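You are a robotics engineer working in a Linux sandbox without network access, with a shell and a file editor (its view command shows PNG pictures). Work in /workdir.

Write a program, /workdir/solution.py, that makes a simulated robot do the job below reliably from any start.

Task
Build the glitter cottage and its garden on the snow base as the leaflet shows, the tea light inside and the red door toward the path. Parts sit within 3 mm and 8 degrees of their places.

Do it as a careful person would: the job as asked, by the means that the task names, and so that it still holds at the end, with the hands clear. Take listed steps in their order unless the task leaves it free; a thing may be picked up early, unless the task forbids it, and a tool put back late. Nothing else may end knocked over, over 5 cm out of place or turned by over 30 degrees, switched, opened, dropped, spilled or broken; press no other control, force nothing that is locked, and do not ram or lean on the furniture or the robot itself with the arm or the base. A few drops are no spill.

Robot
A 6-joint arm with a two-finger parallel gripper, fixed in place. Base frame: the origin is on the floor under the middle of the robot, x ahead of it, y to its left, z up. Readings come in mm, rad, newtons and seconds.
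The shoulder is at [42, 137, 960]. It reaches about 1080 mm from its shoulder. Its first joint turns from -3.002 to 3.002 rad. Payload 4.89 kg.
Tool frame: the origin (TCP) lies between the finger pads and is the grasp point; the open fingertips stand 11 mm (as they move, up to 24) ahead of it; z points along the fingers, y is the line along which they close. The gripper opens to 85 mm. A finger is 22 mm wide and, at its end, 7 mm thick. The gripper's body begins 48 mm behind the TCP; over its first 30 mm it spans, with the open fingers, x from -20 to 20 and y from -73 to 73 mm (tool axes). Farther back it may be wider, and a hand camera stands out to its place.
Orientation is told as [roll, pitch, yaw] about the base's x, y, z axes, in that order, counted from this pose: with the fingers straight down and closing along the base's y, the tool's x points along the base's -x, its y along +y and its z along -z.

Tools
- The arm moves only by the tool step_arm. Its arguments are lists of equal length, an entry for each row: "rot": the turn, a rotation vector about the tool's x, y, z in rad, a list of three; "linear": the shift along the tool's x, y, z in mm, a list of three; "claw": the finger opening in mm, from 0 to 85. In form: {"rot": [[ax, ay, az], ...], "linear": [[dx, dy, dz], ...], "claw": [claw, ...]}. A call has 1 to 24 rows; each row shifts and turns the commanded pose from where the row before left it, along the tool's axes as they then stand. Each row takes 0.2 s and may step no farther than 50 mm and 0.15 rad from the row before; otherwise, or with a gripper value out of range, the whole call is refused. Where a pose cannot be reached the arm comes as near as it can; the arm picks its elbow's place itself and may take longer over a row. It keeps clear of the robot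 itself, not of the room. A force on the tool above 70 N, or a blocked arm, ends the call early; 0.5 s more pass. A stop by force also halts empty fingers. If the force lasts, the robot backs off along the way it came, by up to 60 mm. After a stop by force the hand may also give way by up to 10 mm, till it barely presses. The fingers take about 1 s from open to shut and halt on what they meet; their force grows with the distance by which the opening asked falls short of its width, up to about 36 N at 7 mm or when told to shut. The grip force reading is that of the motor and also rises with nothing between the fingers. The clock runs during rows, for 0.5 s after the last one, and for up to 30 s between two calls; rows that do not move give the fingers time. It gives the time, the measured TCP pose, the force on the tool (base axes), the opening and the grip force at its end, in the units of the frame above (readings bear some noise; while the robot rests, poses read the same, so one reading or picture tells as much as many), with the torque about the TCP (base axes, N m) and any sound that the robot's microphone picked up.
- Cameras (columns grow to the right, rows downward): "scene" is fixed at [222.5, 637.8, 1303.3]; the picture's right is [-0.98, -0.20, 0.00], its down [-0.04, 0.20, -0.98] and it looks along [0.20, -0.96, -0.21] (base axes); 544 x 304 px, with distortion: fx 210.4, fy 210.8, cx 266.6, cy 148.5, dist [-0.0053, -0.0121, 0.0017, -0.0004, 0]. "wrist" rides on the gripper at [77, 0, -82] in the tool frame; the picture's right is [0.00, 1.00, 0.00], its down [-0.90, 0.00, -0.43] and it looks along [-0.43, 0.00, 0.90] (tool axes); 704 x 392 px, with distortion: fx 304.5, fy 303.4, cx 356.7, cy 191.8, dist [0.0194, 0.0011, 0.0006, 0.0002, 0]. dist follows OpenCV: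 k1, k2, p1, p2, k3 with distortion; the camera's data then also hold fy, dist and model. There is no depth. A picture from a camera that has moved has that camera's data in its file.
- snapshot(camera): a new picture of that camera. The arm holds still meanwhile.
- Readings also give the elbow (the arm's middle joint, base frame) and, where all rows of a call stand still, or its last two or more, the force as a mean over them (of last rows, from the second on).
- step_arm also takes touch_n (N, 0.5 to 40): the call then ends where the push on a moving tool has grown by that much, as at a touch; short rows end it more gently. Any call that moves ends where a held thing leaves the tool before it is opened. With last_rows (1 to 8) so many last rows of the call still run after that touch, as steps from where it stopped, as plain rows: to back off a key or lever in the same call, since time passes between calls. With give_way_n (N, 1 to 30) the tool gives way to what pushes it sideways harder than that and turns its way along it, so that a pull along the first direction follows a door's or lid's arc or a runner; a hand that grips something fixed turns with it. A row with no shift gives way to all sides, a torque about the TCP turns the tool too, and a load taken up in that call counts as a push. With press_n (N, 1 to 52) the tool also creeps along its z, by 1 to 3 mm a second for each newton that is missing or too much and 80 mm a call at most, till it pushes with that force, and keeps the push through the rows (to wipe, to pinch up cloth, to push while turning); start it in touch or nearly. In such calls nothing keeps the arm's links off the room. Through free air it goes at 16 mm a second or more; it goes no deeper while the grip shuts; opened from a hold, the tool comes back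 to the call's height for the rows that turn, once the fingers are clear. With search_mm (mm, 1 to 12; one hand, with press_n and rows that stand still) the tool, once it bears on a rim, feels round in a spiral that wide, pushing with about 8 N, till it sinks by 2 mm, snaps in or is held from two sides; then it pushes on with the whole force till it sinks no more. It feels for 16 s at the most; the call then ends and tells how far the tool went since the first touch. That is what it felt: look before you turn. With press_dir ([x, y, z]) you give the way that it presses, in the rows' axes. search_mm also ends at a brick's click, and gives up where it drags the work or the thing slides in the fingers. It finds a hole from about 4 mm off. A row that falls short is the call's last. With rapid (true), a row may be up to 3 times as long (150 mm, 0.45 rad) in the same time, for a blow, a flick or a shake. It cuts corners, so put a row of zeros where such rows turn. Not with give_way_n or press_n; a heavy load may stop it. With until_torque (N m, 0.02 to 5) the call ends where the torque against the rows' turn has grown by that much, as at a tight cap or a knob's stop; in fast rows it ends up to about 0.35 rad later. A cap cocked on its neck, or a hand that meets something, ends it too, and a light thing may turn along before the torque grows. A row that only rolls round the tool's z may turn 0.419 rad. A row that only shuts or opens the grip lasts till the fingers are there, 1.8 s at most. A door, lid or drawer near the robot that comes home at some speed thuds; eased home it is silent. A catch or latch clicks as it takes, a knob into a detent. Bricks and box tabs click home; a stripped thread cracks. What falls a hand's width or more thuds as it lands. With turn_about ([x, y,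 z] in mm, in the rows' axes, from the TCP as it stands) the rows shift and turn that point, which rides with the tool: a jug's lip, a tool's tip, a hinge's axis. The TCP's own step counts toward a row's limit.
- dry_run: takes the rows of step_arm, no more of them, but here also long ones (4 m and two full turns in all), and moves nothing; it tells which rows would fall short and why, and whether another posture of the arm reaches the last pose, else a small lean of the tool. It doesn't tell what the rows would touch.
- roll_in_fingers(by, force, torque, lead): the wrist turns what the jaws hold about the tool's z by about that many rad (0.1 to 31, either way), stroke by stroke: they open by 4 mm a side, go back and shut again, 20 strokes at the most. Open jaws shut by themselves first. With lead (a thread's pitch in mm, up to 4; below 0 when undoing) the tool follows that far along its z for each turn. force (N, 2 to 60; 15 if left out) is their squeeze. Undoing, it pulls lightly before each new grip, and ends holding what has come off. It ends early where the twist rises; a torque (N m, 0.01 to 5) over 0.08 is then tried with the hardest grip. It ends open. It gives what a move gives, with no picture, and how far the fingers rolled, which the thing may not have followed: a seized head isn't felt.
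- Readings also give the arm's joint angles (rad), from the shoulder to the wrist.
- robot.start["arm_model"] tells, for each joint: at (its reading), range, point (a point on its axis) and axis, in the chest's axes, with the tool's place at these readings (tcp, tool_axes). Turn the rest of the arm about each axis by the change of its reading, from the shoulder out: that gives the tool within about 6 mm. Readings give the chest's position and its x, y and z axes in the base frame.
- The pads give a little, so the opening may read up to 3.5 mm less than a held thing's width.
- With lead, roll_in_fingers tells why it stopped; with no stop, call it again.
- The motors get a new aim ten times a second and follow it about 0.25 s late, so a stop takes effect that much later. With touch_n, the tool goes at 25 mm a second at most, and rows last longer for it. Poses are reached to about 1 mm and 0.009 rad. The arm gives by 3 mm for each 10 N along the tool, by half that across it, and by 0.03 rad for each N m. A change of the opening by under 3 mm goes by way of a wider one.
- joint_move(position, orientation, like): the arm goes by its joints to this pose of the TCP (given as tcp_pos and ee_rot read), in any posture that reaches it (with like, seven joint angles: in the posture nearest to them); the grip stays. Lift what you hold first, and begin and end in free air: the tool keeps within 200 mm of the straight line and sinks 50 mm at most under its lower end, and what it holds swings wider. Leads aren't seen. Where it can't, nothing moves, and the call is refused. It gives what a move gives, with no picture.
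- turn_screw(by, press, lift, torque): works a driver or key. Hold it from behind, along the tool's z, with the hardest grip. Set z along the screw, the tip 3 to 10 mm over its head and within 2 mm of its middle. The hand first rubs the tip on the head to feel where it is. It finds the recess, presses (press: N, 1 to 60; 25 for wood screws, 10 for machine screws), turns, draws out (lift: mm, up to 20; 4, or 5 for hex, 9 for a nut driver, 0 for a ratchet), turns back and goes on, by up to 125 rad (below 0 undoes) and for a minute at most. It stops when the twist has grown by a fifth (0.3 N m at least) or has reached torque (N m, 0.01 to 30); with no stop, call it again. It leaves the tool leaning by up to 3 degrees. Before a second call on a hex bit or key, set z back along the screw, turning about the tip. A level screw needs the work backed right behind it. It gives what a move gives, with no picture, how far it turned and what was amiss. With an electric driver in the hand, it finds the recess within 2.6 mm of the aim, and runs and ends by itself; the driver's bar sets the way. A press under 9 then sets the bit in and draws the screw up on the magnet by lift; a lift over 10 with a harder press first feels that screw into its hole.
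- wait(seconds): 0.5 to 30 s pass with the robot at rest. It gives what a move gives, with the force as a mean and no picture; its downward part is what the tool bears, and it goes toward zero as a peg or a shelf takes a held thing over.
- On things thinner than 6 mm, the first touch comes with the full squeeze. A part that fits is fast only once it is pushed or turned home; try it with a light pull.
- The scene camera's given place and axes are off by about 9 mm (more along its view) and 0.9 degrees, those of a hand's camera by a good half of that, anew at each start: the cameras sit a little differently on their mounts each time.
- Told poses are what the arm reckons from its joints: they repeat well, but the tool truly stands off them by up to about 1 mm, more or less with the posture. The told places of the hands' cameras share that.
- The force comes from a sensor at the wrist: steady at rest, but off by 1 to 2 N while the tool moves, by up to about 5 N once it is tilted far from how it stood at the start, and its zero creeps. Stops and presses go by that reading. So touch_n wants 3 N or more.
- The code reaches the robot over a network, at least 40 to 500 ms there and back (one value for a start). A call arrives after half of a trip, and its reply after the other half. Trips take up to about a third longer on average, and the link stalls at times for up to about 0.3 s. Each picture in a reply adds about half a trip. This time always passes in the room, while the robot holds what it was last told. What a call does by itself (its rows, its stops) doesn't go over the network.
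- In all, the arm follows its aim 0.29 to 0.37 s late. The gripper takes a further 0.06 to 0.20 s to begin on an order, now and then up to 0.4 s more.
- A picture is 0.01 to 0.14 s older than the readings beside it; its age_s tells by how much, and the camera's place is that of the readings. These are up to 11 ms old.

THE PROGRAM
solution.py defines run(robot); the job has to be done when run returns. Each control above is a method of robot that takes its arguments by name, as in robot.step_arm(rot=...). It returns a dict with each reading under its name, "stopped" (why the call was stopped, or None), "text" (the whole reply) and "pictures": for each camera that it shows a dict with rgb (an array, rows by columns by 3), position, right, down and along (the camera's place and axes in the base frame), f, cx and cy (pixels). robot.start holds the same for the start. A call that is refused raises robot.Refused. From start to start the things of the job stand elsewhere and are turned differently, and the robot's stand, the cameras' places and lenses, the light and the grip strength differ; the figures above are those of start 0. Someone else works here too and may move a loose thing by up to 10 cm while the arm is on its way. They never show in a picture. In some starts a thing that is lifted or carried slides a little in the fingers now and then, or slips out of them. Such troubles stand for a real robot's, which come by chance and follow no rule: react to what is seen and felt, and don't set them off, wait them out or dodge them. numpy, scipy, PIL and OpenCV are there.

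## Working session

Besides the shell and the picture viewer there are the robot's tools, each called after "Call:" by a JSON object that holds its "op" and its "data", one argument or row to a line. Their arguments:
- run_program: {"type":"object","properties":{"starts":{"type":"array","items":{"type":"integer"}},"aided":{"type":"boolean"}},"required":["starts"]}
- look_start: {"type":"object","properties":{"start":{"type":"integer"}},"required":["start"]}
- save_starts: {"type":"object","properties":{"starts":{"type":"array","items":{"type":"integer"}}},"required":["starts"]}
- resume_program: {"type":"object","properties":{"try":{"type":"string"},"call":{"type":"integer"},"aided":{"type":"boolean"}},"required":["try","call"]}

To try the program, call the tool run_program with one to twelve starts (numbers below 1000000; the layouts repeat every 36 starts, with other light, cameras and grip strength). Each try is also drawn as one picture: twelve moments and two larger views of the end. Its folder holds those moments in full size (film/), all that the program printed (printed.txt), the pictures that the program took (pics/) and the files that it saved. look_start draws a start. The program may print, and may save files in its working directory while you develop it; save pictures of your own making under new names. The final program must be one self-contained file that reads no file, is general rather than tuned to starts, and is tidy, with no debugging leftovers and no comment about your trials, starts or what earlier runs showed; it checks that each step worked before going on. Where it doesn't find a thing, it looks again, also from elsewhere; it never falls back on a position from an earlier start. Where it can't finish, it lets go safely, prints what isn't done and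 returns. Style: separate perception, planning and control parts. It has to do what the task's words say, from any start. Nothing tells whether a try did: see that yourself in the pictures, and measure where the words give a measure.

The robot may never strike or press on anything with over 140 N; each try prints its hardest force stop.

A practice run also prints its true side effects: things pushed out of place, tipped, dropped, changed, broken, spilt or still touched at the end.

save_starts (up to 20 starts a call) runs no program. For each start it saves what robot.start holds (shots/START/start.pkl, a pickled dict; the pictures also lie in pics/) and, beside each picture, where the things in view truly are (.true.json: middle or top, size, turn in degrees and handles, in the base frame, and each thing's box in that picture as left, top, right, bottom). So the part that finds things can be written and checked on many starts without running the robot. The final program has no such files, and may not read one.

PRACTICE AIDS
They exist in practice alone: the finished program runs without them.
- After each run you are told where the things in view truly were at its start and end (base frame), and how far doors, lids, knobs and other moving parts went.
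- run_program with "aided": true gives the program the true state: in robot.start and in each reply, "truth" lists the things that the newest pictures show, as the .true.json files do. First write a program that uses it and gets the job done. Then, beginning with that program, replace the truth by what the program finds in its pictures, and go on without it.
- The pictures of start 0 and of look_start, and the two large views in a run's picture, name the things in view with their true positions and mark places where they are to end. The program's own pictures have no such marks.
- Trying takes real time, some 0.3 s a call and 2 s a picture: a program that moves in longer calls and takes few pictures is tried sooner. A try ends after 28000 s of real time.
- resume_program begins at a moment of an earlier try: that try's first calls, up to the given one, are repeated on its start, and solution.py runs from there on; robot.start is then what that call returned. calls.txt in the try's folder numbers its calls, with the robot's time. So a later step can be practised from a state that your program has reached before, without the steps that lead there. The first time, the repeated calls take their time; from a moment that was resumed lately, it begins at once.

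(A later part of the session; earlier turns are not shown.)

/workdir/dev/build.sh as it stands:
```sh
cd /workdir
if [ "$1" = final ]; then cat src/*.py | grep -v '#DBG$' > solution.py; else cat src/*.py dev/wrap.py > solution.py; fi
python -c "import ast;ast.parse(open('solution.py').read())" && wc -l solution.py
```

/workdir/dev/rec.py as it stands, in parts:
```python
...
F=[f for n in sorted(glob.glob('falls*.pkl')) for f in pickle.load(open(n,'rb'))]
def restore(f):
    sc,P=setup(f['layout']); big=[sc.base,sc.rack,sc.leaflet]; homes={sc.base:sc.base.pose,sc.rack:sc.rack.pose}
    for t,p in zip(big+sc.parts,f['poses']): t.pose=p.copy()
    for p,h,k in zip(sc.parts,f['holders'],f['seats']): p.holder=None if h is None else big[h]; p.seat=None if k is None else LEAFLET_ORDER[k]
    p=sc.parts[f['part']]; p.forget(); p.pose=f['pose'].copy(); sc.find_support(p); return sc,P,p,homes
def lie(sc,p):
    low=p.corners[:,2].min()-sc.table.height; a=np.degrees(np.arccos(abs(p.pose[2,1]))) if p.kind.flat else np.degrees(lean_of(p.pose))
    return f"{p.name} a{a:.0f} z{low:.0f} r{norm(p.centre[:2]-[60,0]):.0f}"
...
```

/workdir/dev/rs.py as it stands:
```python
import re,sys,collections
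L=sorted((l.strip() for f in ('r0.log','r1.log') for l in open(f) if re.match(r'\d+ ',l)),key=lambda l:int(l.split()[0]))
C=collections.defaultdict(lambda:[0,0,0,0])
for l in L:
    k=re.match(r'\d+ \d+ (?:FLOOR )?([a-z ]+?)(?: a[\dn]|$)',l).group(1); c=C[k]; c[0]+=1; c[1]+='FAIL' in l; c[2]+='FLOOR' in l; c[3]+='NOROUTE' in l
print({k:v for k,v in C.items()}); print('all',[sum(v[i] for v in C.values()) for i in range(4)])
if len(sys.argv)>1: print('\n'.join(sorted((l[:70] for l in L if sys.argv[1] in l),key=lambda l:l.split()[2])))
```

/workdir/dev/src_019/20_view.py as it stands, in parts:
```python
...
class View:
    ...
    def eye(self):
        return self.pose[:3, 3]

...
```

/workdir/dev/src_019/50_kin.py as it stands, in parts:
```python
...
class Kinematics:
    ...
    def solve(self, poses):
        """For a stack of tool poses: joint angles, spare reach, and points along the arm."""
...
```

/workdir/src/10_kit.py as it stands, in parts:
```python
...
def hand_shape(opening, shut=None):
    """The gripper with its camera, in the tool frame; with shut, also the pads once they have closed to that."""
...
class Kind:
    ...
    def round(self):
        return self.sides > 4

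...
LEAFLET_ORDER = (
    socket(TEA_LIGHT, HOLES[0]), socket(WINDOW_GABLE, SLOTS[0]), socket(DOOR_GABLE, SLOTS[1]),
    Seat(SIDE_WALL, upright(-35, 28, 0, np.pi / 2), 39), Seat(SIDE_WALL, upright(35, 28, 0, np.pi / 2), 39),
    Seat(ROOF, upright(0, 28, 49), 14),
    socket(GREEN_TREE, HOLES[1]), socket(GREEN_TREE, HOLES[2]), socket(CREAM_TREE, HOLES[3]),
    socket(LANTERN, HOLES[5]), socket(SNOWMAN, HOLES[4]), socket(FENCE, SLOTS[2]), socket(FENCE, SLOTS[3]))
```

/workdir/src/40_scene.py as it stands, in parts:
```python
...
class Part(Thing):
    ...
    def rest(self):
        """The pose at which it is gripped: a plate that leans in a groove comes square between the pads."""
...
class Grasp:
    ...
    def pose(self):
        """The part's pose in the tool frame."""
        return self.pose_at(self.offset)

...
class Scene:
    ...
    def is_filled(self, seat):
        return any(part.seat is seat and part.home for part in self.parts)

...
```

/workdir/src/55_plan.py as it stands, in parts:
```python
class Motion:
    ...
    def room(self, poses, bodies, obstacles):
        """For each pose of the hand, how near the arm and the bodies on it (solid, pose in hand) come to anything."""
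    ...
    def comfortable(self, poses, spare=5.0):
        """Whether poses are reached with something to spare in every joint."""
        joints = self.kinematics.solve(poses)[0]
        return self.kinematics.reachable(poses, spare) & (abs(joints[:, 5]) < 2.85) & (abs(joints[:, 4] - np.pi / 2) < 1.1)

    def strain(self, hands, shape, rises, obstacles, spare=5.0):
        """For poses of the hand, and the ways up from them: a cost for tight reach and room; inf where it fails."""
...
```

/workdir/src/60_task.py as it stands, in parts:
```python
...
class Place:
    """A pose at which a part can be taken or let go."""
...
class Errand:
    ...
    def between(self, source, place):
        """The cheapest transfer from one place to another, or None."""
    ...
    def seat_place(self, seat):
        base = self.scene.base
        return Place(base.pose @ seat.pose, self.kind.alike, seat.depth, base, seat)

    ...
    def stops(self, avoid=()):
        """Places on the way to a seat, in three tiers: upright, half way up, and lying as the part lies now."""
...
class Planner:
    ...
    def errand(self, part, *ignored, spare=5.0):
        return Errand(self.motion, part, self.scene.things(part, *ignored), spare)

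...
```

```bash
cd /workdir; cat dev/phys.py dev/gen.py dev/t53.py dev/wrap.py; cd dev; python rs.py FAIL
```

```text
"""a rough rigid body drop among fixed things"""
from scn import *
_S={}
def hard(solid):
    if solid not in _S:
        P=solid.pieces
        if P[0].colour=='white' and P[1].colour=='shade': P=[block((-110,110),(-80,80),(-14,0),'white')]
        else: P=[p for p in P if p.colour not in('shade','pane','carrot')]
        _S[solid]=Solid(P)
    return _S[solid]
def near(solid,pts,m):
    h=pts@solid.planes[:,:3].T+solid.planes[:,3]; D=np.maximum.reduceat(h,solid.first,axis=1); k=D.argmin(1); d=D.min(1); I=(d<m).nonzero()[0]
    e=np.r_[solid.first[1:],len(solid.planes)]
    return I,d[I],np.array([solid.planes[solid.first[k[i]]+h[i,solid.first[k[i]]:e[k[i]]].argmax(),:3] for i in I]).reshape(-1,3)
def drop(part,pose,v,things,table,rng,mu=.55,dt=.002):
    S=hard(part.solid); sk=S.skin[0]; com=sk.mean(0); q=sk-com; J=np.linalg.inv((q*q).sum(1).mean()*np.eye(3)-q.T@q/len(q))
    P=S.probes-com; R=pose[:3,:3].copy(); c=apply(pose,com); w=rng.normal(size=3)*.8; v=np.array(v,float); still=0; rad=norm(P).max()
    T=[(hard(t.solid),t.pose,inverse(t.pose),apply(t.pose,hard(t.solid).probes)) for t in things]
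    for step in range(1200):
        v[2]-=9810*dt; m=(norm(v)+norm(w)*rad)*dt+.3; r=P@R.T; X=c+r; C=[]
        I=((X[:,2]<table.height+m)&(table.margin(X)>0)).nonzero()[0]; C.append((r[I],np.tile(UP,(len(I),1)),X[I,2]-table.height))
        for ax,n in ((0,-table.pose[:3,0]),(1,-table.pose[:3,1]*table.walled_side)):
            d=2-table.overhang(X)[:,ax]; I=(d<m).nonzero()[0]; C.append((r[I],np.tile(n,(len(I),1)),d[I]))
        for s,A,B,pr in T:
            l=apply(B,c)
            if norm(np.maximum(np.maximum(s.low-l,l-s.high),0))>rad+m: continue
            I,d,n=near(s,apply(B,X),m); C.append((r[I],n@A[:3,:3].T,d))
            p=pr[norm(pr-c)<rad+m]-c
            if len(p): I,d,n=near(S,p@R+com,m); C.append((p[I],-n@R.T,d))
        r,n,d=(np.concatenate(x) for x in zip(*C))
        if len(d):
            if len(d)>24:
                k=np.unique(np.r_[np.argsort(d)[:6],((r@rng.normal(size=(3,18)))-8*d[:,None]).argmax(0)]); r,n,d=r[k],n[k],d[k]
            t1=unit(np.cross(n,[.3,.8,.52])); t2=np.cross(n,t1); Dn=np.stack([n,t1,t2],1); G=np.concatenate([Dn,np.cross(r[:,None],Dn)],2).reshape(-1,6)
            Mi=np.eye(6); Mi[3:,3:]=R@J@R.T; A=G@Mi@G.T; b=G@np.r_[v,w]; b[::3]+=np.where(d>0,d,.1*d)/dt
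            L=1/np.linalg.eigvalsh(G.T@G@Mi if 0 else np.linalg.cholesky(Mi).T@G.T@G@np.linalg.cholesky(Mi))[-1]; x=y=np.zeros(len(b))
            for it in range(40):
                z=(y-L*(A@y+b)).reshape(-1,3); z[:,0]=np.maximum(z[:,0],0); t=np.hypot(z[:,1],z[:,2])+1e-12; z[:,1:]*=np.minimum(1,mu*z[:,0]/t)[:,None]; z=z.ravel(); y=z+it/(it+3)*(z-x); x=z
            u=np.r_[v,w]+Mi@G.T@x; v,w=u[:3],u[3:]*(1-3*dt)
        c=c+v*dt; R=turn(w*dt)@R
        still=still+1 if norm(v)+norm(w)*rad<8 else 0
        if still>40: break
        if c[2]<table.height-60: return None
    return frame(c-R@com,R)
"""fallen states along the planned carries"""
from phys import *
import sim
rng=np.random.default_rng(int(sys.argv[1])); OUT=[]
for s in map(int,sys.argv[2:]):
    route0=Motion.route
    def route(M,a,b,op,held=None):
        r=route0(M,a,b,op,held)
        if r and held:
            sc=M.scene; p=held[0]; pos=np.array(r)[:,:3,3]; cum=np.cumsum(norm(np.diff(pos,axis=0)))
            k=min(len(r)-2,np.searchsorted(cum,rng.uniform(0,min(cum[-1],420)))); q=drop(p,r[k]@held[1],(pos[k+1]-pos[k])/.2,sc.things(p),sc.table,rng)
            big=[sc.base,sc.rack,sc.leaflet]
            OUT.append(dict(layout=s,part=sc.parts.index(p),pose=q,at=apply(r[k]@held[1],p.solid.centre),poses=[t.pose.copy() for t in big+sc.parts],holders=[big.index(x.holder) if x.holder else None for x in sc.parts],seats=[LEAFLET_ORDER.index(x.seat) if x.seat else None for x in sc.parts]))
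        return r
    Motion.route=route; sim.job(s); Motion.route=route0
    pickle.dump(OUT,open(f'/workdir/dev/falls{sys.argv[1]}.pkl','wb'))
from rec import *
ims=[]
def near(sc,p,label,k=.85,n=230):
    im=np.full((n,n,3),60,'u1'); c=p.centre
    def px(P): q=np.asarray(P)-c; return np.round(np.c_[n/2-q[:,1]*k,n/2-q[:,0]*k]).astype('i4')
    cv2.fillConvexPoly(im,px(np.array([sc.table.point(a,b) for a,b in((-1,-1),(-1,1),(1,1),(1,-1))])),(110,130,80))
    P=[(apply(t.pose,q.corners),q.colour,t is p) for t in sc.things() for q in t.solid.pieces if q.colour!='shade']
    for cs,col,me in sorted(P,key=lambda a:a[0][:,2].max()):
        h=cv2.convexHull(px(cs)); cv2.fillConvexPoly(im,h,COL.get(col,(215,215,215))); cv2.polylines(im,[h],True,(0,0,255) if me else tuple(int(.7*x) for x in COL.get(col,(215,215,215))))
    cv2.putText(im,label,(3,14),0,.42,(0,255,255),1); return im
for i in map(int,sys.argv[1:]):
    sc,P,p,h=restore(F[i]); ims.append(near(sc,p,f'{i} '+lie(sc,p).replace(p.name,'')))
cv2.imwrite('/workdir/view/a.png',sheet(ims,7))


import pickle as _pk, time as _time, traceback as _tb
np.set_printoptions(precision=2, suppress=True, linewidth=200)
_LOG = []; _NOTES = []
def note(*a):
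    _NOTES.append(f"[{len(_LOG)}] " + " ".join("%.2f" % x if isinstance(x, (float, np.floating)) else str(x) for x in a))
    if a[0] == "TROUBLE" and sum("TROUBLE" in n for n in _NOTES) >= _MOST: raise KeyboardInterrupt("too many troubles")
    if _ECHO: print(_NOTES[-1])
_ECHO = False; _MOST = 30
def off(a, b):
    s = as_six(inverse(a) @ b)
    return "(%.2f %.2f %.2f | %.0f %.0f %.0f)" % (*s[:3], *(1000 * s[3:]))
def _strip(r):
    r = dict(r); r["pictures"] = {k: {a: b for a, b in p.items() if a != "rgb"} for k, p in (r.get("pictures") or {}).items()}
    return r
class _Rec:
    def __init__(s, r): s._r = r; s.start = r.start; s.Refused = r.Refused
    def __getattr__(s, n):
        def f(**k):
            r = getattr(s._r, n)(**k); _LOG.append((n, k, _strip(r)))
            if r.get("stopped") or r.get("sound"): note("   !!", r.get("stopped"), r.get("sound"))
            return r
        return f
_STATES = {}
def _state(c):
    sc = c.scene; big = [sc.base, sc.rack, sc.leaflet]; g = c.grasp; t = sc.table
    return dict(mount=c.arm.mount.copy(), hand=c.arm.pose, opening=c.arm.opening, grey=c.arm.view.grey, gain=c.arm.view.gain,
                table=t and (t.pose, t.half, t.walled_side, t.wall_gaps), poses=[x.pose for x in big + sc.parts],
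                holders=[big.index(p.holder) if p.holder else None for p in sc.parts],
                seats=[LEAFLET_ORDER.index(p.seat) if p.seat else None for p in sc.parts],
                grasp=g and dict(part=sc.parts.index(g.part), grip=dict(vars(g.grip)), pose=g.pose, anchor=g.anchor), by=[f.name for f in _tb.extract_stack()[-6:-2]])
_look = Cell.look
def _look_noted(c):
    v = _look(c); _STATES[len(_LOG)] = _state(c); return v
Cell.look = _look_noted
_DROP = 0.0; _dropped = set(); _skip = set(); _rng = []
_travel = Cell.travel
def _travel_dropping(c, goal):
    if not _rng: _rng.append(np.random.default_rng(int(abs(c.start["tcp_pos"][0] * 1000 + c.start["tcp_pos"][1] * 10)) + _SEED))
    if c.grasp and c.held not in _dropped and _tb.extract_stack()[-2].name == "put":
        _dropped.add(c.held)
        route = _rng[0].random() < _DROP and c.motion.route(c.arm.pose, goal, c.arm.opening, c.load)
        if route:
            k = int(_rng[0].integers(1, len(route))); c.go(route[:k], rest=0); note("DROP", c.held.name, c.held.centre)
            c.arm.claw = c.grasp.grip.width + 5; c.arm.follow(route[k:k + 3], rest=3); p = c.held; p.pose = c.arm.pose @ c.grasp.pose; c.grasp = None; c.scene.lose(p)
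            raise Surprise(f"the {p.name} was dropped")
    _travel(c, goal)
Cell.travel = _travel_dropping
_build = Job.build
def _build_on(j):
    while True:
        r = _build(j)
        if not (r and _DROP and j.open_seats): return r
        s = j.open_seats[0]; i = LEAFLET_ORDER.index(s); note("SKIP", s.kind.name, r); print("SKIP", s.kind.name, r[:60])
        if j.cell.grasp: j.finish()
        _skip.update(LEAFLET_ORDER[i:6] if 0 < i < 3 else [s])
Job.build = _build_on
Job.open_seats = property(lambda j: [s for s in LEAFLET_ORDER if not j.scene.is_filled(s) and s not in _skip])
_inspect = Cell.inspect
Cell.inspect = lambda c: True if _skip else _inspect(c)
_SEED = 0
_run = run
def run(robot):
    try: _run(_Rec(robot))
    except BaseException:
        note(_tb.format_exc()); print(_tb.format_exc()[-90:])
    finally:
        _pk.dump((_strip(robot.start), _LOG), open("log.pkl", "wb")); _pk.dump(_STATES, open("states.pkl", "wb")); open("notes.txt", "w").write("\n".join(_NOTES) + "\n")
        print("cpu", round(_time.process_time()))
{'tea light': [41, 0, 0, 0], 'window gable': [36, 16, 0, 0], 'door gable': [36, 9, 0, 1], 'side wall': [73, 8, 0, 1], 'roof': [36, 2, 0, 4], 'green tree': [75, 9, 1, 1], 'cream tree': [37, 7, 0, 0], 'lantern': [36, 6, 0, 0], 'snowman': [43, 1, 0, 0], 'fence': [72, 10, 0, 0]}
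all [485, 68, 1, 7]
35 2 cream tree a104 z0 r717 3s FAIL
130 9 cream tree a104 z15 r839 5s FAIL
238 17 cream tree a104 z0 r765 3s FAIL
252 18 cream tree a126 z-0 r822 1s FAIL
348 25 cream tree a104 z0 r940 3s FAIL
362 26 cream tree a104 z0 r655 3s FAIL
441 32 cream tree a41 z-1 r734 14s FAIL
56 4 door gable a0 z15 r950 4s FAIL
111 8 door gable a14 z14 r843 4s FAIL
204 15 door gable a23 z6 r891 5s FAIL
218 16 door gable a10 z6 r959 3s FAIL
287 21 door gable a44 z15 r793 2s FAIL
314 23 door gable a0 z14 r601 37s side0>2R side0>2R side2>2R side2>2R 
328 24 door gable a10 z0 r915 16s FAIL
396 29 door gable a0 z14 r830 6s FAIL
422 31 door gable a0 z14 r699 14s lant0>0T lant0>0T lant0>0T lant0>0T 
66 4 fence a16 z12 r762 1s FAIL
94 6 fence a5 z10 r797 1s FAIL
133 9 fence a5 z-3 r790 3s FAIL
146 10 fence a0 z0 r670 3s FAIL
270 19 fence a6 z12 r843 2s FAIL
311 22 fence a0 z15 r731 1s FAIL
378 27 fence a28 z3 r630 3s FAIL
392 28 fence a26 z0 r756 3s FAIL
405 29 fence a33 z0 r709 2s FAIL
471 34 fence a26 z0 r733 1s FAIL
101 7 green tree a81 z0 r642 4s FAIL
115 8 green tree a104 z14 r901 6s FAIL
277 20 green tree a89 z0 r704 4s FAIL
292 21 green tree a104 z0 r763 15s FAIL
304 22 green tree a104 z0 r835 3s FAIL
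305 22 green tree a104 z0 r814 25s FAIL
334 24 green tree a104 z0 r779 3s FAIL
452 33 green tree a104 z0 r653 4s FAIL
478 35 green tree a104 z0 r904 3s FAIL
118 8 lantern a91 z-1 r897 2s FAIL
211 15 lantern a91 z13 r793 2s FAIL
321 23 lantern a91 z-1 r579 3s FAIL
376 27 lantern a92 z-1 r642 3s FAIL
403 29 lantern a91 z-1 r797 6s FAIL
416 30 lantern a91 z-1 r635 3s FAIL
59 4 roof a132 z-1 r849 4s FAIL
276 20 roof a136 z-1 r790 9s lant0>0T lant0>0T lant0>0T lant0>0T lant0
138 10 side wall a0 z17 r799 10s side0>2R side2>2R side2>2R side2>2R s
192 14 side wall a5 z-3 r821 4s FAIL
246 18 side wall a16 z-0 r773 28s side0>2R side2>2R side2>2R side2>2R 
288 21 side wall a15 z0 r676 4s FAIL
343 25 side wall a0 z14 r745 13s side1>2R side2>2R side2>2R side2>2R s
344 25 side wall a0 z14 r800 30s roof10>10Tb3 roof10>10Tb3 roof10>10Tb
436 32 side wall a23 z-3 r893 22s fenc0>2R fenc2>2R fenc2>2R fenc2>2R 
437 32 side wall a21 z1 r898 4s FAIL
268 19 snowman a99 z-3 r888 3s FAIL
2 0 window gable a27 z14 r918 15s door0>2R door2>2R door2>2R door2>2R 
28 2 window gable a40 z0 r939 4s FAIL
96 7 window gable a11 z0 r788 20s side0>2R side2>2R side2>2R side2>2R 
162 12 window gable a25 z14 r985 4s FAIL
177 13 window gable a12 z-0 r811 15s FAIL
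190 14 window gable a11 z-3 r989 4s FAIL
203 15 window gable a0 z14 r925 3s FAIL
217 16 window gable a11 z2 r949 3s FAIL
231 17 window gable a32 z-3 r941 4s FAIL
258 19 window gable a21 z14 r1022 3s FAIL
286 21 window gable a31 z10 r864 12s door0>2R door2>2R door2>2R door2>
341 25 window gable a12 z14 r813 26s side1>2R side2>2R side2>2R side2>
355 26 window gable anan z14 r770 12s side0>2R side2>2R side2>2R side2
368 27 window gable a20 z13 r861 4s FAIL
382 28 window gable a31 z14 r979 5s FAIL
421 31 window gable a14 z-3 r545 19s lant0>0T lant0>0T lant0>0T lant0>
```

```bash
cd /workdir; sed -n 72,200p src/40_scene.py; sed -n 1,40p src/25_fit.py
```

```text
            return ROUND_ON_TABLE if self.kind.round else FLAT_ON_TABLE, self.pose
        return FALLEN, frame(self.centre)


class Grasp:
    """A part in the hand, and how it sits there by the pictures taken since it last slid."""

    SLIDING = (4, 0.6, 4, 0.01, 0.15, 0.01)

    def __init__(self, part, grip, hand):
        self.part, self.grip = part, grip
        self.pivot = frame(apply(inverse(grip.pose), grip.middle))
        self.first = self.anchor = self.offset_of(inverse(hand) @ part.rest) * [1, 0, 1, 0, 1, 0]
        self.readings = []
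        self.jammed = False

    def pose_at(self, offset):
        return self.pivot @ nudge(offset) @ inverse(self.grip.pose @ self.pivot)

    def offset_of(self, pose):
        return as_six(inverse(self.pivot) @ pose @ self.grip.pose @ self.pivot)

    @property
    def offset(self):
        return np.median(self.readings, axis=0) if self.readings else self.anchor

    @property
    def pose(self):
        """The part's pose in the tool frame."""
        return self.pose_at(self.offset)

    @property
    def actual(self):
        """The grip as it is, rather than as it was meant."""
        return replace(self.grip, pose=inverse(self.pose), middle=apply(inverse(self.pose), self.pivot[:3, 3]))

    @property
    def firm(self):
        """Whether the part has slid too little to need a new grip."""
        slide = self.anchor - self.first
        return norm(slide[:3]) < (1 if self.part.kind.bristly else 7.5) and abs(slide[4]) < 0.15

    def shift_by(self, shift):
        """Notes that the part sits elsewhere by this shift, in the tool frame."""
        self.anchor, self.readings = self.offset + np.r_[shift, 0, 0, 0], []

    def fitted(self, view, others, offset, spread, reach):
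        result = fit(self.part.at(view.hand @ self.pose_at(offset)), [view], others, spread, reach, view.hand @ self.pivot)
        return result.support, self.offset_of(inverse(view.hand) @ result.pose)

    def slide_seen(self, view, others):
        """The offset to which the view shows the part to have slid, or None."""
        if self.part.kind.flat and not self.grip.edgewise:
            pivot = self.actual.middle * [1, 0, 1]
            slide, gain = slide_of_plate(view, self.part.at(view.hand @ self.pose), pivot)
            note("  rim", slide[::2], gain)  #DBG
            return self.offset_of(self.pose @ frame(pivot) @ nudge(slide) @ frame(-pivot)) if gain > 3.5 else None
        kept = self.fitted(view, others, self.offset, np.array(self.grip.play) / 2, 1)[0]
        down = -view.hand[2, :3] * [1, 0, 1]
        starts = [self.offset + np.r_[drop * down, 0, tilt, 0] for drop in (0, 7, 14, 21) for tilt in (0, 0.25, -0.25)]
        spread = np.maximum(self.SLIDING, self.grip.play)
        support, slid = max((self.fitted(view, others, start, spread, 6) for start in starts[:1 if kept > 0.5 else None]),
                            key=lambda result: result[0])
        moved = norm(apply(self.pose_at(slid), self.part.solid.corners) - apply(self.pose, self.part.solid.corners)).max()
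        note("  kept", kept, "slid", support, moved)  #DBG
        least_move, least_support = (6, 0.55) if self.part.kind.bristly else (1.5, 0.45)
        return slid if moved > least_move and support > max(kept + 0.12, least_support) else None

    def measure(self, view, others, clean, lifted=True):
        """Takes in a view, which counts for the pose only if it is clean or shows a slide. Gives the support."""
        slid = self.slide_seen(view, others) if lifted else None
        if slid is not None:
            note("  SLID", (slid - self.first) * [1, 1, 1, 1e3, 1e3, 1e3])  #DBG
            self.anchor, self.readings = slid, []
        support, offset = self.fitted(view, others, self.anchor, self.grip.play, 2)
        note("  held", offset * [1, 1, 1, 1e3, 1e3, 1e3], support)  #DBG
        if clean or not self.readings:
            self.readings.append(offset)
        return support


class Scene:
    """The table and all that is on it, as last seen."""

    def __init__(self):
        self.table = None
        self.base = Thing("snow base", base_shape())
        self.rack = Thing("rack", rack_shape())
        self.leaflet = Thing("leaflet", leaflet_shape())
        self.parts = [Part(seat.kind.name, seat.kind.solid, kind=seat.kind) for seat in LEAFLET_ORDER]
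        self.doubted = {}       # for the kinds of part that have been missed: where

    def things(self, *but):
        return [thing for thing in [self.base, self.rack, self.leaflet] + self.parts
                if thing.pose is not None and thing not in but]

    def doubt(self, part):
        self.doubted[part.kind] = part.centre
        part.holder = part.seat = None

    def lose(self, part):
        self.doubt(part)
        part.forget()

    def in_doubt(self, part):
        """Whether a part is missing, or lies loose near where one of its kind was missed."""
        return part.pose is None or not part.holder and norm((part.centre - self.doubted.get(part.kind, np.inf))[:2]) < 150

    def riders(self, holder):
        return [part for part in self.parts if part.holder is holder]

    def is_filled(self, seat):
        return any(part.seat is seat and part.home for part in self.parts)

    def on_base(self, part):
        return (abs(apply(inverse(self.base.pose) @ part.pose, part.solid.probes)[:, :2]) < self.base.solid.high[:2] - 4).all(1).any()

    def move(self, thing, pose):
        """Notes a thing's new pose; what stands on it goes along."""
        for part in self.riders(thing):
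            part.pose = pose @ inverse(thing.pose) @ part.pose
        thing.pose = pose

    def assembly(self, thing, pose):
        """A thing and its riders as they would stand with the thing at this pose."""
        return [thing.at(pose)] + [part.at(pose @ inverse(thing.pose) @ part.pose) for part in self.riders(thing)]

    def fit_at(self, thing, pose, views, spread, reach, pivot=None):
        """Fits a thing from a guessed pose, with its riders along."""


# =============================================================================
# Perception: fitting shapes to pictures
# =============================================================================

@dataclass(eq=False)
class Thing:
    """A solid and where it was last seen."""
    name: str
    solid: Solid
    pose: np.ndarray = None

    @property
    def centre(self):
        return apply(self.pose, self.solid.centre)

    @property
    def corners(self):
        return apply(self.pose, self.solid.corners)

    def at(self, pose):
        return Thing(self.name, self.solid, pose)

    def gap(self, others, most=100.0):
        """How near it comes to any of the others."""
        pairs = [pair for other in others for pair in ((self, other), (other, self))
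                 if norm(other.centre - self.centre) < other.solid.radius + self.solid.radius + most]
        return min([most] + [a.solid.distance(apply(inverse(a.pose) @ b.pose, b.solid.probes)).min() for a, b in pairs])


def cast(things, eye, rays):
    """For each ray: how far it goes, the number of the thing it meets (-1 for none), and the colour there."""
    depth, which, colour = np.full(len(rays), np.inf), np.full(len(rays), -1), np.full(len(rays), "table", "U8")
    for index, thing in enumerate(things):
        reach, piece = thing.solid.cast(apply(inverse(thing.pose), eye), rays @ thing.pose[:3, :3])
        nearer = reach < depth
        depth[nearer], which[nearer], colour[nearer] = reach[nearer], index, thing.solid.colours[piece[nearer]]
    return depth, which, colour
```

```bash
cd /workdir/dev; timeout 300 python t53.py 35 130 238 252 348 362 441 101 115 277 292 304 305 334 452 478 118 211 321 376 403 416 268 59 276 66 94 133 146 270 311 378 392 405 471
```

```text
(no output)
```

View /workdir/view/a.png

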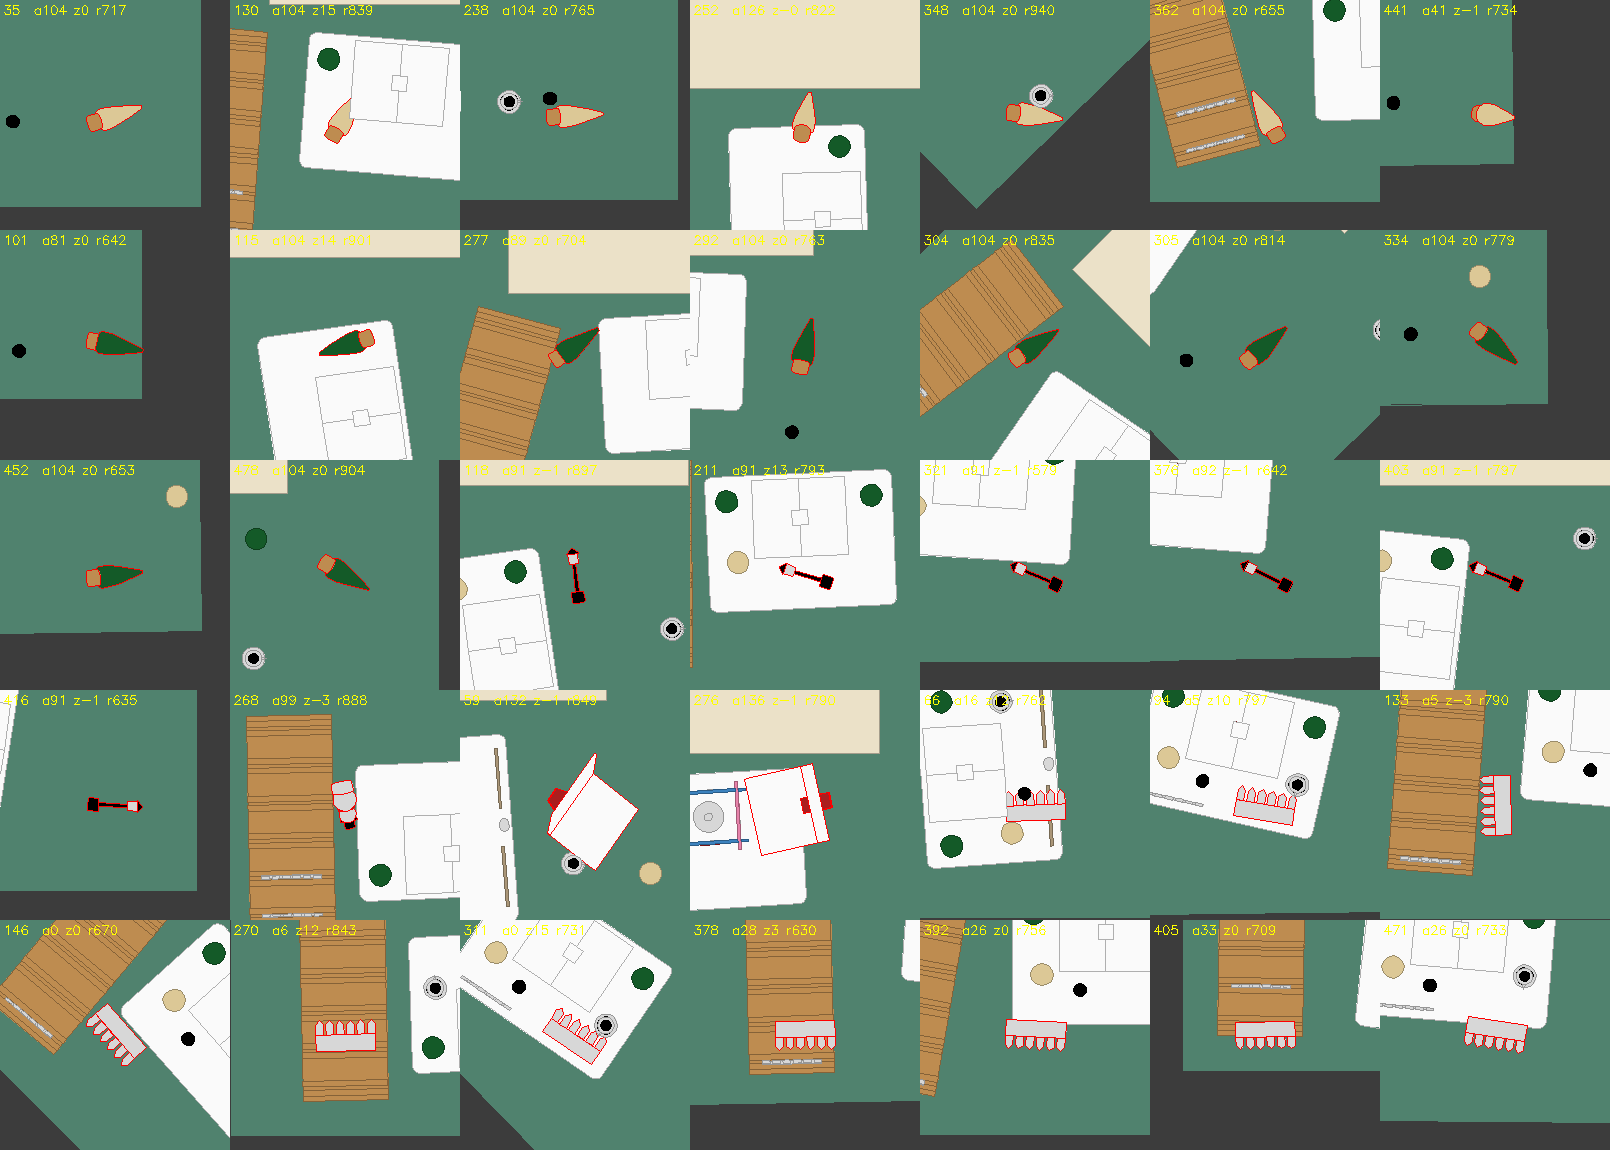

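```bash
cd /workdir; sh dev/build.sh; cd dev; cat > t54.py <<'E'
from rec import *
for i in map(int,sys.argv[1:]):
    sc,P,p,h=restore(F[i]); e=P.errand(p); here=Place(p.rest); print(i,lie(sc,p),p.pose[2,:3].round(3))
    ok=[]
    for row in p.kind.rows:
        c=e.strain(here,row)+np.array([g.cost for g in row])
        if np.isfinite(c).any():
            g=row[c.argmin()]; H=p.rest@g.pose; ok.append('%.0f/%.0f'%(np.degrees(np.arccos(-g.pose[2,2])),np.degrees(np.arccos(-H[2,2]))))
    print('  take',ok)
    tiers=e.stops(); print('  stops',[len(t) for t in tiers],[sum(bool(e.between(here,s)) for s in t) for t in tiers])
    seat=[s for s in LEAFLET_ORDER if not sc.is_filled(s)][0]
    print('  on',[bool(e.between(s,e.seat_place(seat))) for s in tiers[0]])
E
timeout 500 python t54.py 35 305 334 452 478 416 292 118 321
```

```text
2924 solution.py
35 cream tree a104 z0 r717 [-0.49  0.84 -0.23]
  take []
  stops [8, 0, 24] [0, 0, 0]
  on [True, True, True, True, True, True, True, True]
305 green tree a104 z0 r814 [-0.84  0.49 -0.23]
  take ['80/24', '90/14', '80/26', '80/24', '90/17', '90/14', '80/26', '90/17']
  stops [8, 0, 24] [0, 0, 0]
  on [True, True, True, True, True, True, True, True]
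334 green tree a104 z0 r779 [-0.97 -0.   -0.23]
  take []
  stops [8, 0, 24] [0, 0, 0]
  on [True, True, True, True, True, True, True, True]
452 green tree a104 z0 r653 [ 0.49  0.84 -0.23]
  take []
  stops [8, 0, 24] [0, 0, 0]
  on [True, True, True, True, True, True, True, True]
478 green tree a104 z0 r904 [-0.97 -0.   -0.23]
  take []
  stops [8, 0, 24] [0, 0, 0]
  on [True, True, True, True, True, True, True, True]
416 lantern a91 z-1 r635 [-0.87 -0.5  -0.02]
  take []
  stops [8, 0, 24] [0, 0, 0]
  on [True, True, True, True, True, True, True, True]
292 green tree a104 z0 r763 [-0.84  0.49 -0.23]
  take ['80/24', '70/35', '90/14', '80/26', '90/14']
  stops [8, 0, 24] [0, 0, 0]
  on [True, True, True, True, True, True, True, True]
118 lantern a91 z-1 r897 [ 0.5  -0.87 -0.02]
  take []
  stops [8, 0, 24] [0, 0, 0]
  on [True, True, True, True, True, True, True, True]
321 lantern a91 z-1 r579 [-0.87  0.5  -0.02]
  take []
  stops [8, 0, 24] [0, 0, 0]
  on [True, True, True, True, True, True, True, True]
```

```bash
cd /workdir/dev; cat > t55.py <<'E'
from rec import *
for i in map(int,sys.argv[1:]):
    sc,P,p,h=restore(F[i]); e=P.errand(p); here=Place(p.rest); print(i,lie(sc,p),p.pose[2,:3].round(3)); M=P.motion
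    for row in p.kind.rows:
        H=np.array([p.rest@g.pose for g in row]); k=H[:,2,2].argmin(); g=row[k]
        if H[k,2,2]<-.9:
            sh=hand_shape(g.ajar,round(g.width)); J=M.kinematics.solve(H[k])
            print('  %.0f'%np.degrees(np.arccos(-g.pose[2,2])),g.cost,'n',sum(np.isfinite(x.cost) for x in row),'comf',M.comfortable(H[k])[0],'room',M.room(H[k],[(sh,np.eye(4))],e.obstacles).round(1),J[0].round(2),J[1].round(0))
E
timeout 500 python t55.py 35 334 416 118 305
```

```text
35 cream tree a104 z0 r717 [-0.49  0.84 -0.23]
  80 2.0943951023931953 n 36 comf True room [-112.2] [[-0.55  0.88  1.22  1.78  1.31  0.66]] [148.]
  90 2.356194490192345 n 36 comf True room [-75.5] [[-0.52  0.81  1.35  1.99  1.41  0.73]] [178.]
  80 2.5943951023931953 n 36 comf True room [-109.2] [[-0.55  0.87  1.23  1.78  1.31  0.66]] [150.]
  80 2.794395102393195 n 36 comf True room [-112.2] [[-0.55  0.88  1.22  1.78  1.31 -2.48]] [148.]
  90 2.856194490192345 n 36 comf True room [-72.1] [[-0.51  0.8   1.36  1.99  1.41  0.73]] [180.]
  90 3.056194490192345 n 36 comf True room [-75.5] [[-0.52  0.81  1.35  1.99  1.41 -2.42]] [178.]
  80 3.294395102393195 n 36 comf True room [-109.2] [[-0.55  0.87  1.23  1.78  1.31 -2.48]] [150.]
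  90 3.556194490192345 n 36 comf True room [-72.1] [[-0.51  0.8   1.36  1.99  1.41 -2.41]] [180.]
334 green tree a104 z0 r779 [-0.97 -0.   -0.23]
  80 2.0943951023931953 n 36 comf True room [-121.2] [[-0.6   0.87  1.35  2.26  1.16  1.68]] [179.]
  90 2.356194490192345 n 36 comf True room [-97.9] [[-0.55  0.88  1.29  2.21  1.34  1.73]] [165.]
  80 2.5943951023931953 n 36 comf True room [-119.3] [[-0.6   0.87  1.34  2.26  1.16  1.68]] [177.]
  80 2.794395102393195 n 36 comf True room [-121.2] [[-0.6   0.87  1.35  2.26  1.16 -1.47]] [179.]
  90 2.856194490192345 n 36 comf True room [-95.5] [[-0.54  0.87  1.29  2.2   1.34  1.74]] [163.]
  90 3.056194490192345 n 36 comf True room [-97.9] [[-0.55  0.88  1.29  2.21  1.34 -1.41]] [165.]
  80 3.294395102393195 n 36 comf True room [-119.3] [[-0.6   0.87  1.34  2.26  1.16 -1.46]] [177.]
  90 3.556194490192345 n 36 comf True room [-95.5] [[-0.54  0.87  1.29  2.2   1.34 -1.41]] [163.]
416 lantern a91 z-1 r635 [-0.87 -0.5  -0.02]
  70 1.832595714594046 n 36 comf True room [-85.4] [[-0.92  0.75  1.5   1.96  1.33  0.66]] [219.]
  80 2.0943951023931953 n 36 comf True room [-47.1] [[-0.88  0.7   1.61  2.15  1.44  0.73]] [249.]
  70 2.3325957145940457 n 36 comf True room [-80.5] [[-0.91  0.73  1.51  1.95  1.33  0.67]] [222.]
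  90 2.356194490192345 n 36 comf True room [-9.8] [[-0.83  0.66  1.7   2.34  1.55  0.79]] [277.]
  70 2.532595714594046 n 36 comf True room [-85.4] [[-0.92  0.75  1.5   1.96  1.33 -2.48]] [219.]
  80 2.5943951023931953 n 36 comf True room [-41.3] [[-0.87  0.68  1.62  2.15  1.44  0.74]] [253.]
  80 2.794395102393195 n 36 comf True room [-59.2] [[-0.88  0.7   1.61  2.15  1.44 -2.41]] [249.]
  90 2.856194490192345 n 36 comf True room [-3.4] [[-0.82  0.65  1.71  2.34  1.55  0.8 ]] [281.]
  70 3.032595714594046 n 36 comf True room [-80.5] [[-0.91  0.73  1.51  1.95  1.33 -2.47]] [222.]
  90 3.056194490192345 n 36 comf True room [-37.6] [[-0.83  0.66  1.7   2.34  1.55 -2.35]] [277.]
  80 3.294395102393195 n 36 comf True room [-52.3] [[-0.87  0.68  1.62  2.15  1.44 -2.4 ]] [253.]
  90 3.556194490192345 n 36 comf True room [-29.8] [[-0.82  0.65  1.71  2.34  1.55 -2.35]] [281.]
118 lantern a91 z-1 r897 [ 0.5  -0.87 -0.02]
  70 1.832595714594046 n 36 comf False room [-21.] [[-0.15  1.49  0.    1.13  1.67 -0.26]] [-96.]
  80 2.0943951023931953 n 36 comf False room [-15.2] [[-0.17  1.49  0.    1.3   1.63 -0.29]] [-48.]
  70 2.3325957145940457 n 36 comf False room [6.1] [[-0.16  1.48  0.    1.12  1.67 -0.26]] [-91.]
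  90 2.356194490192345 n 36 comf False room [-8.2] [[-0.18  1.5   0.    1.48  1.58 -0.31]] [-1.]
  70 2.532595714594046 n 36 comf False room [-21.] [[-0.15  1.49  0.    1.13  1.67  2.88]] [-96.]
  80 2.5943951023931953 n 36 comf False room [8.1] [[-0.17  1.48  0.    1.29  1.63 -0.29]] [-42.]
  80 2.794395102393195 n 36 comf False room [-15.2] [[-0.17  1.49  0.    1.3   1.63  2.85]] [-48.]
  90 2.856194490192345 n 36 comf True room [10.6] [[-0.18  1.38  0.25  1.6   1.58 -0.31]] [6.]
  70 3.032595714594046 n 36 comf False room [-0.7] [[-0.16  1.48  0.    1.12  1.67  2.88]] [-91.]
  90 3.056194490192345 n 36 comf False room [-8.2] [[-0.18  1.5   0.    1.48  1.58  2.83]] [-1.]
  80 3.294395102393195 n 36 comf False room [8.1] [[-0.17  1.48  0.    1.29  1.63  2.85]] [-42.]
  90 3.556194490192345 n 36 comf True room [10.6] [[-0.18  1.38  0.25  1.6   1.58  2.83]] [6.]
305 green tree a104 z0 r814 [-0.84  0.49 -0.23]
  80 2.0943951023931953 n 36 comf True room [8.7] [[-1.27  1.29  0.38  1.29  1.73 -0.39]] [14.]
  90 2.356194490192345 n 36 comf True room [16.3] [[-1.29  1.1   0.78  1.66  1.67 -0.43]] [61.]
  80 2.5943951023931953 n 36 comf True room [9.1] [[-1.27  1.27  0.41  1.3   1.73 -0.39]] [17.]
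  80 2.794395102393195 n 36 comf True room [8.7] [[-1.27  1.29  0.38  1.29  1.73  2.76]] [14.]
  90 2.856194490192345 n 36 comf True room [16.9] [[-1.29  1.08  0.8   1.67  1.67 -0.43]] [65.]
  90 3.056194490192345 n 36 comf True room [16.3] [[-1.29  1.1   0.78  1.66  1.67  2.72]] [61.]
  80 3.294395102393195 n 36 comf True room [9.1] [[-1.27  1.27  0.41  1.3   1.73  2.75]] [17.]
  90 3.556194490192345 n 36 comf True room [16.9] [[-1.29  1.08  0.8   1.67  1.67  2.71]] [65.]
```

```bash
cd /workdir/dev; timeout 300 python t53.py 56 111 204 218 287 314 328 396 422 138 192 246 288 343 344 436 437 2 28 96 162 177 190 203 217 231 258 286 341 355 368 382 421
```

```text
/workdir/dev/rec.py:14: RuntimeWarning: invalid value encountered in arccos
  low=p.corners[:,2].min()-sc.table.height; a=np.degrees(np.arccos(abs(p.pose[2,1]))) if p.kind.flat else np.degrees(lean_of(p.pose))
```

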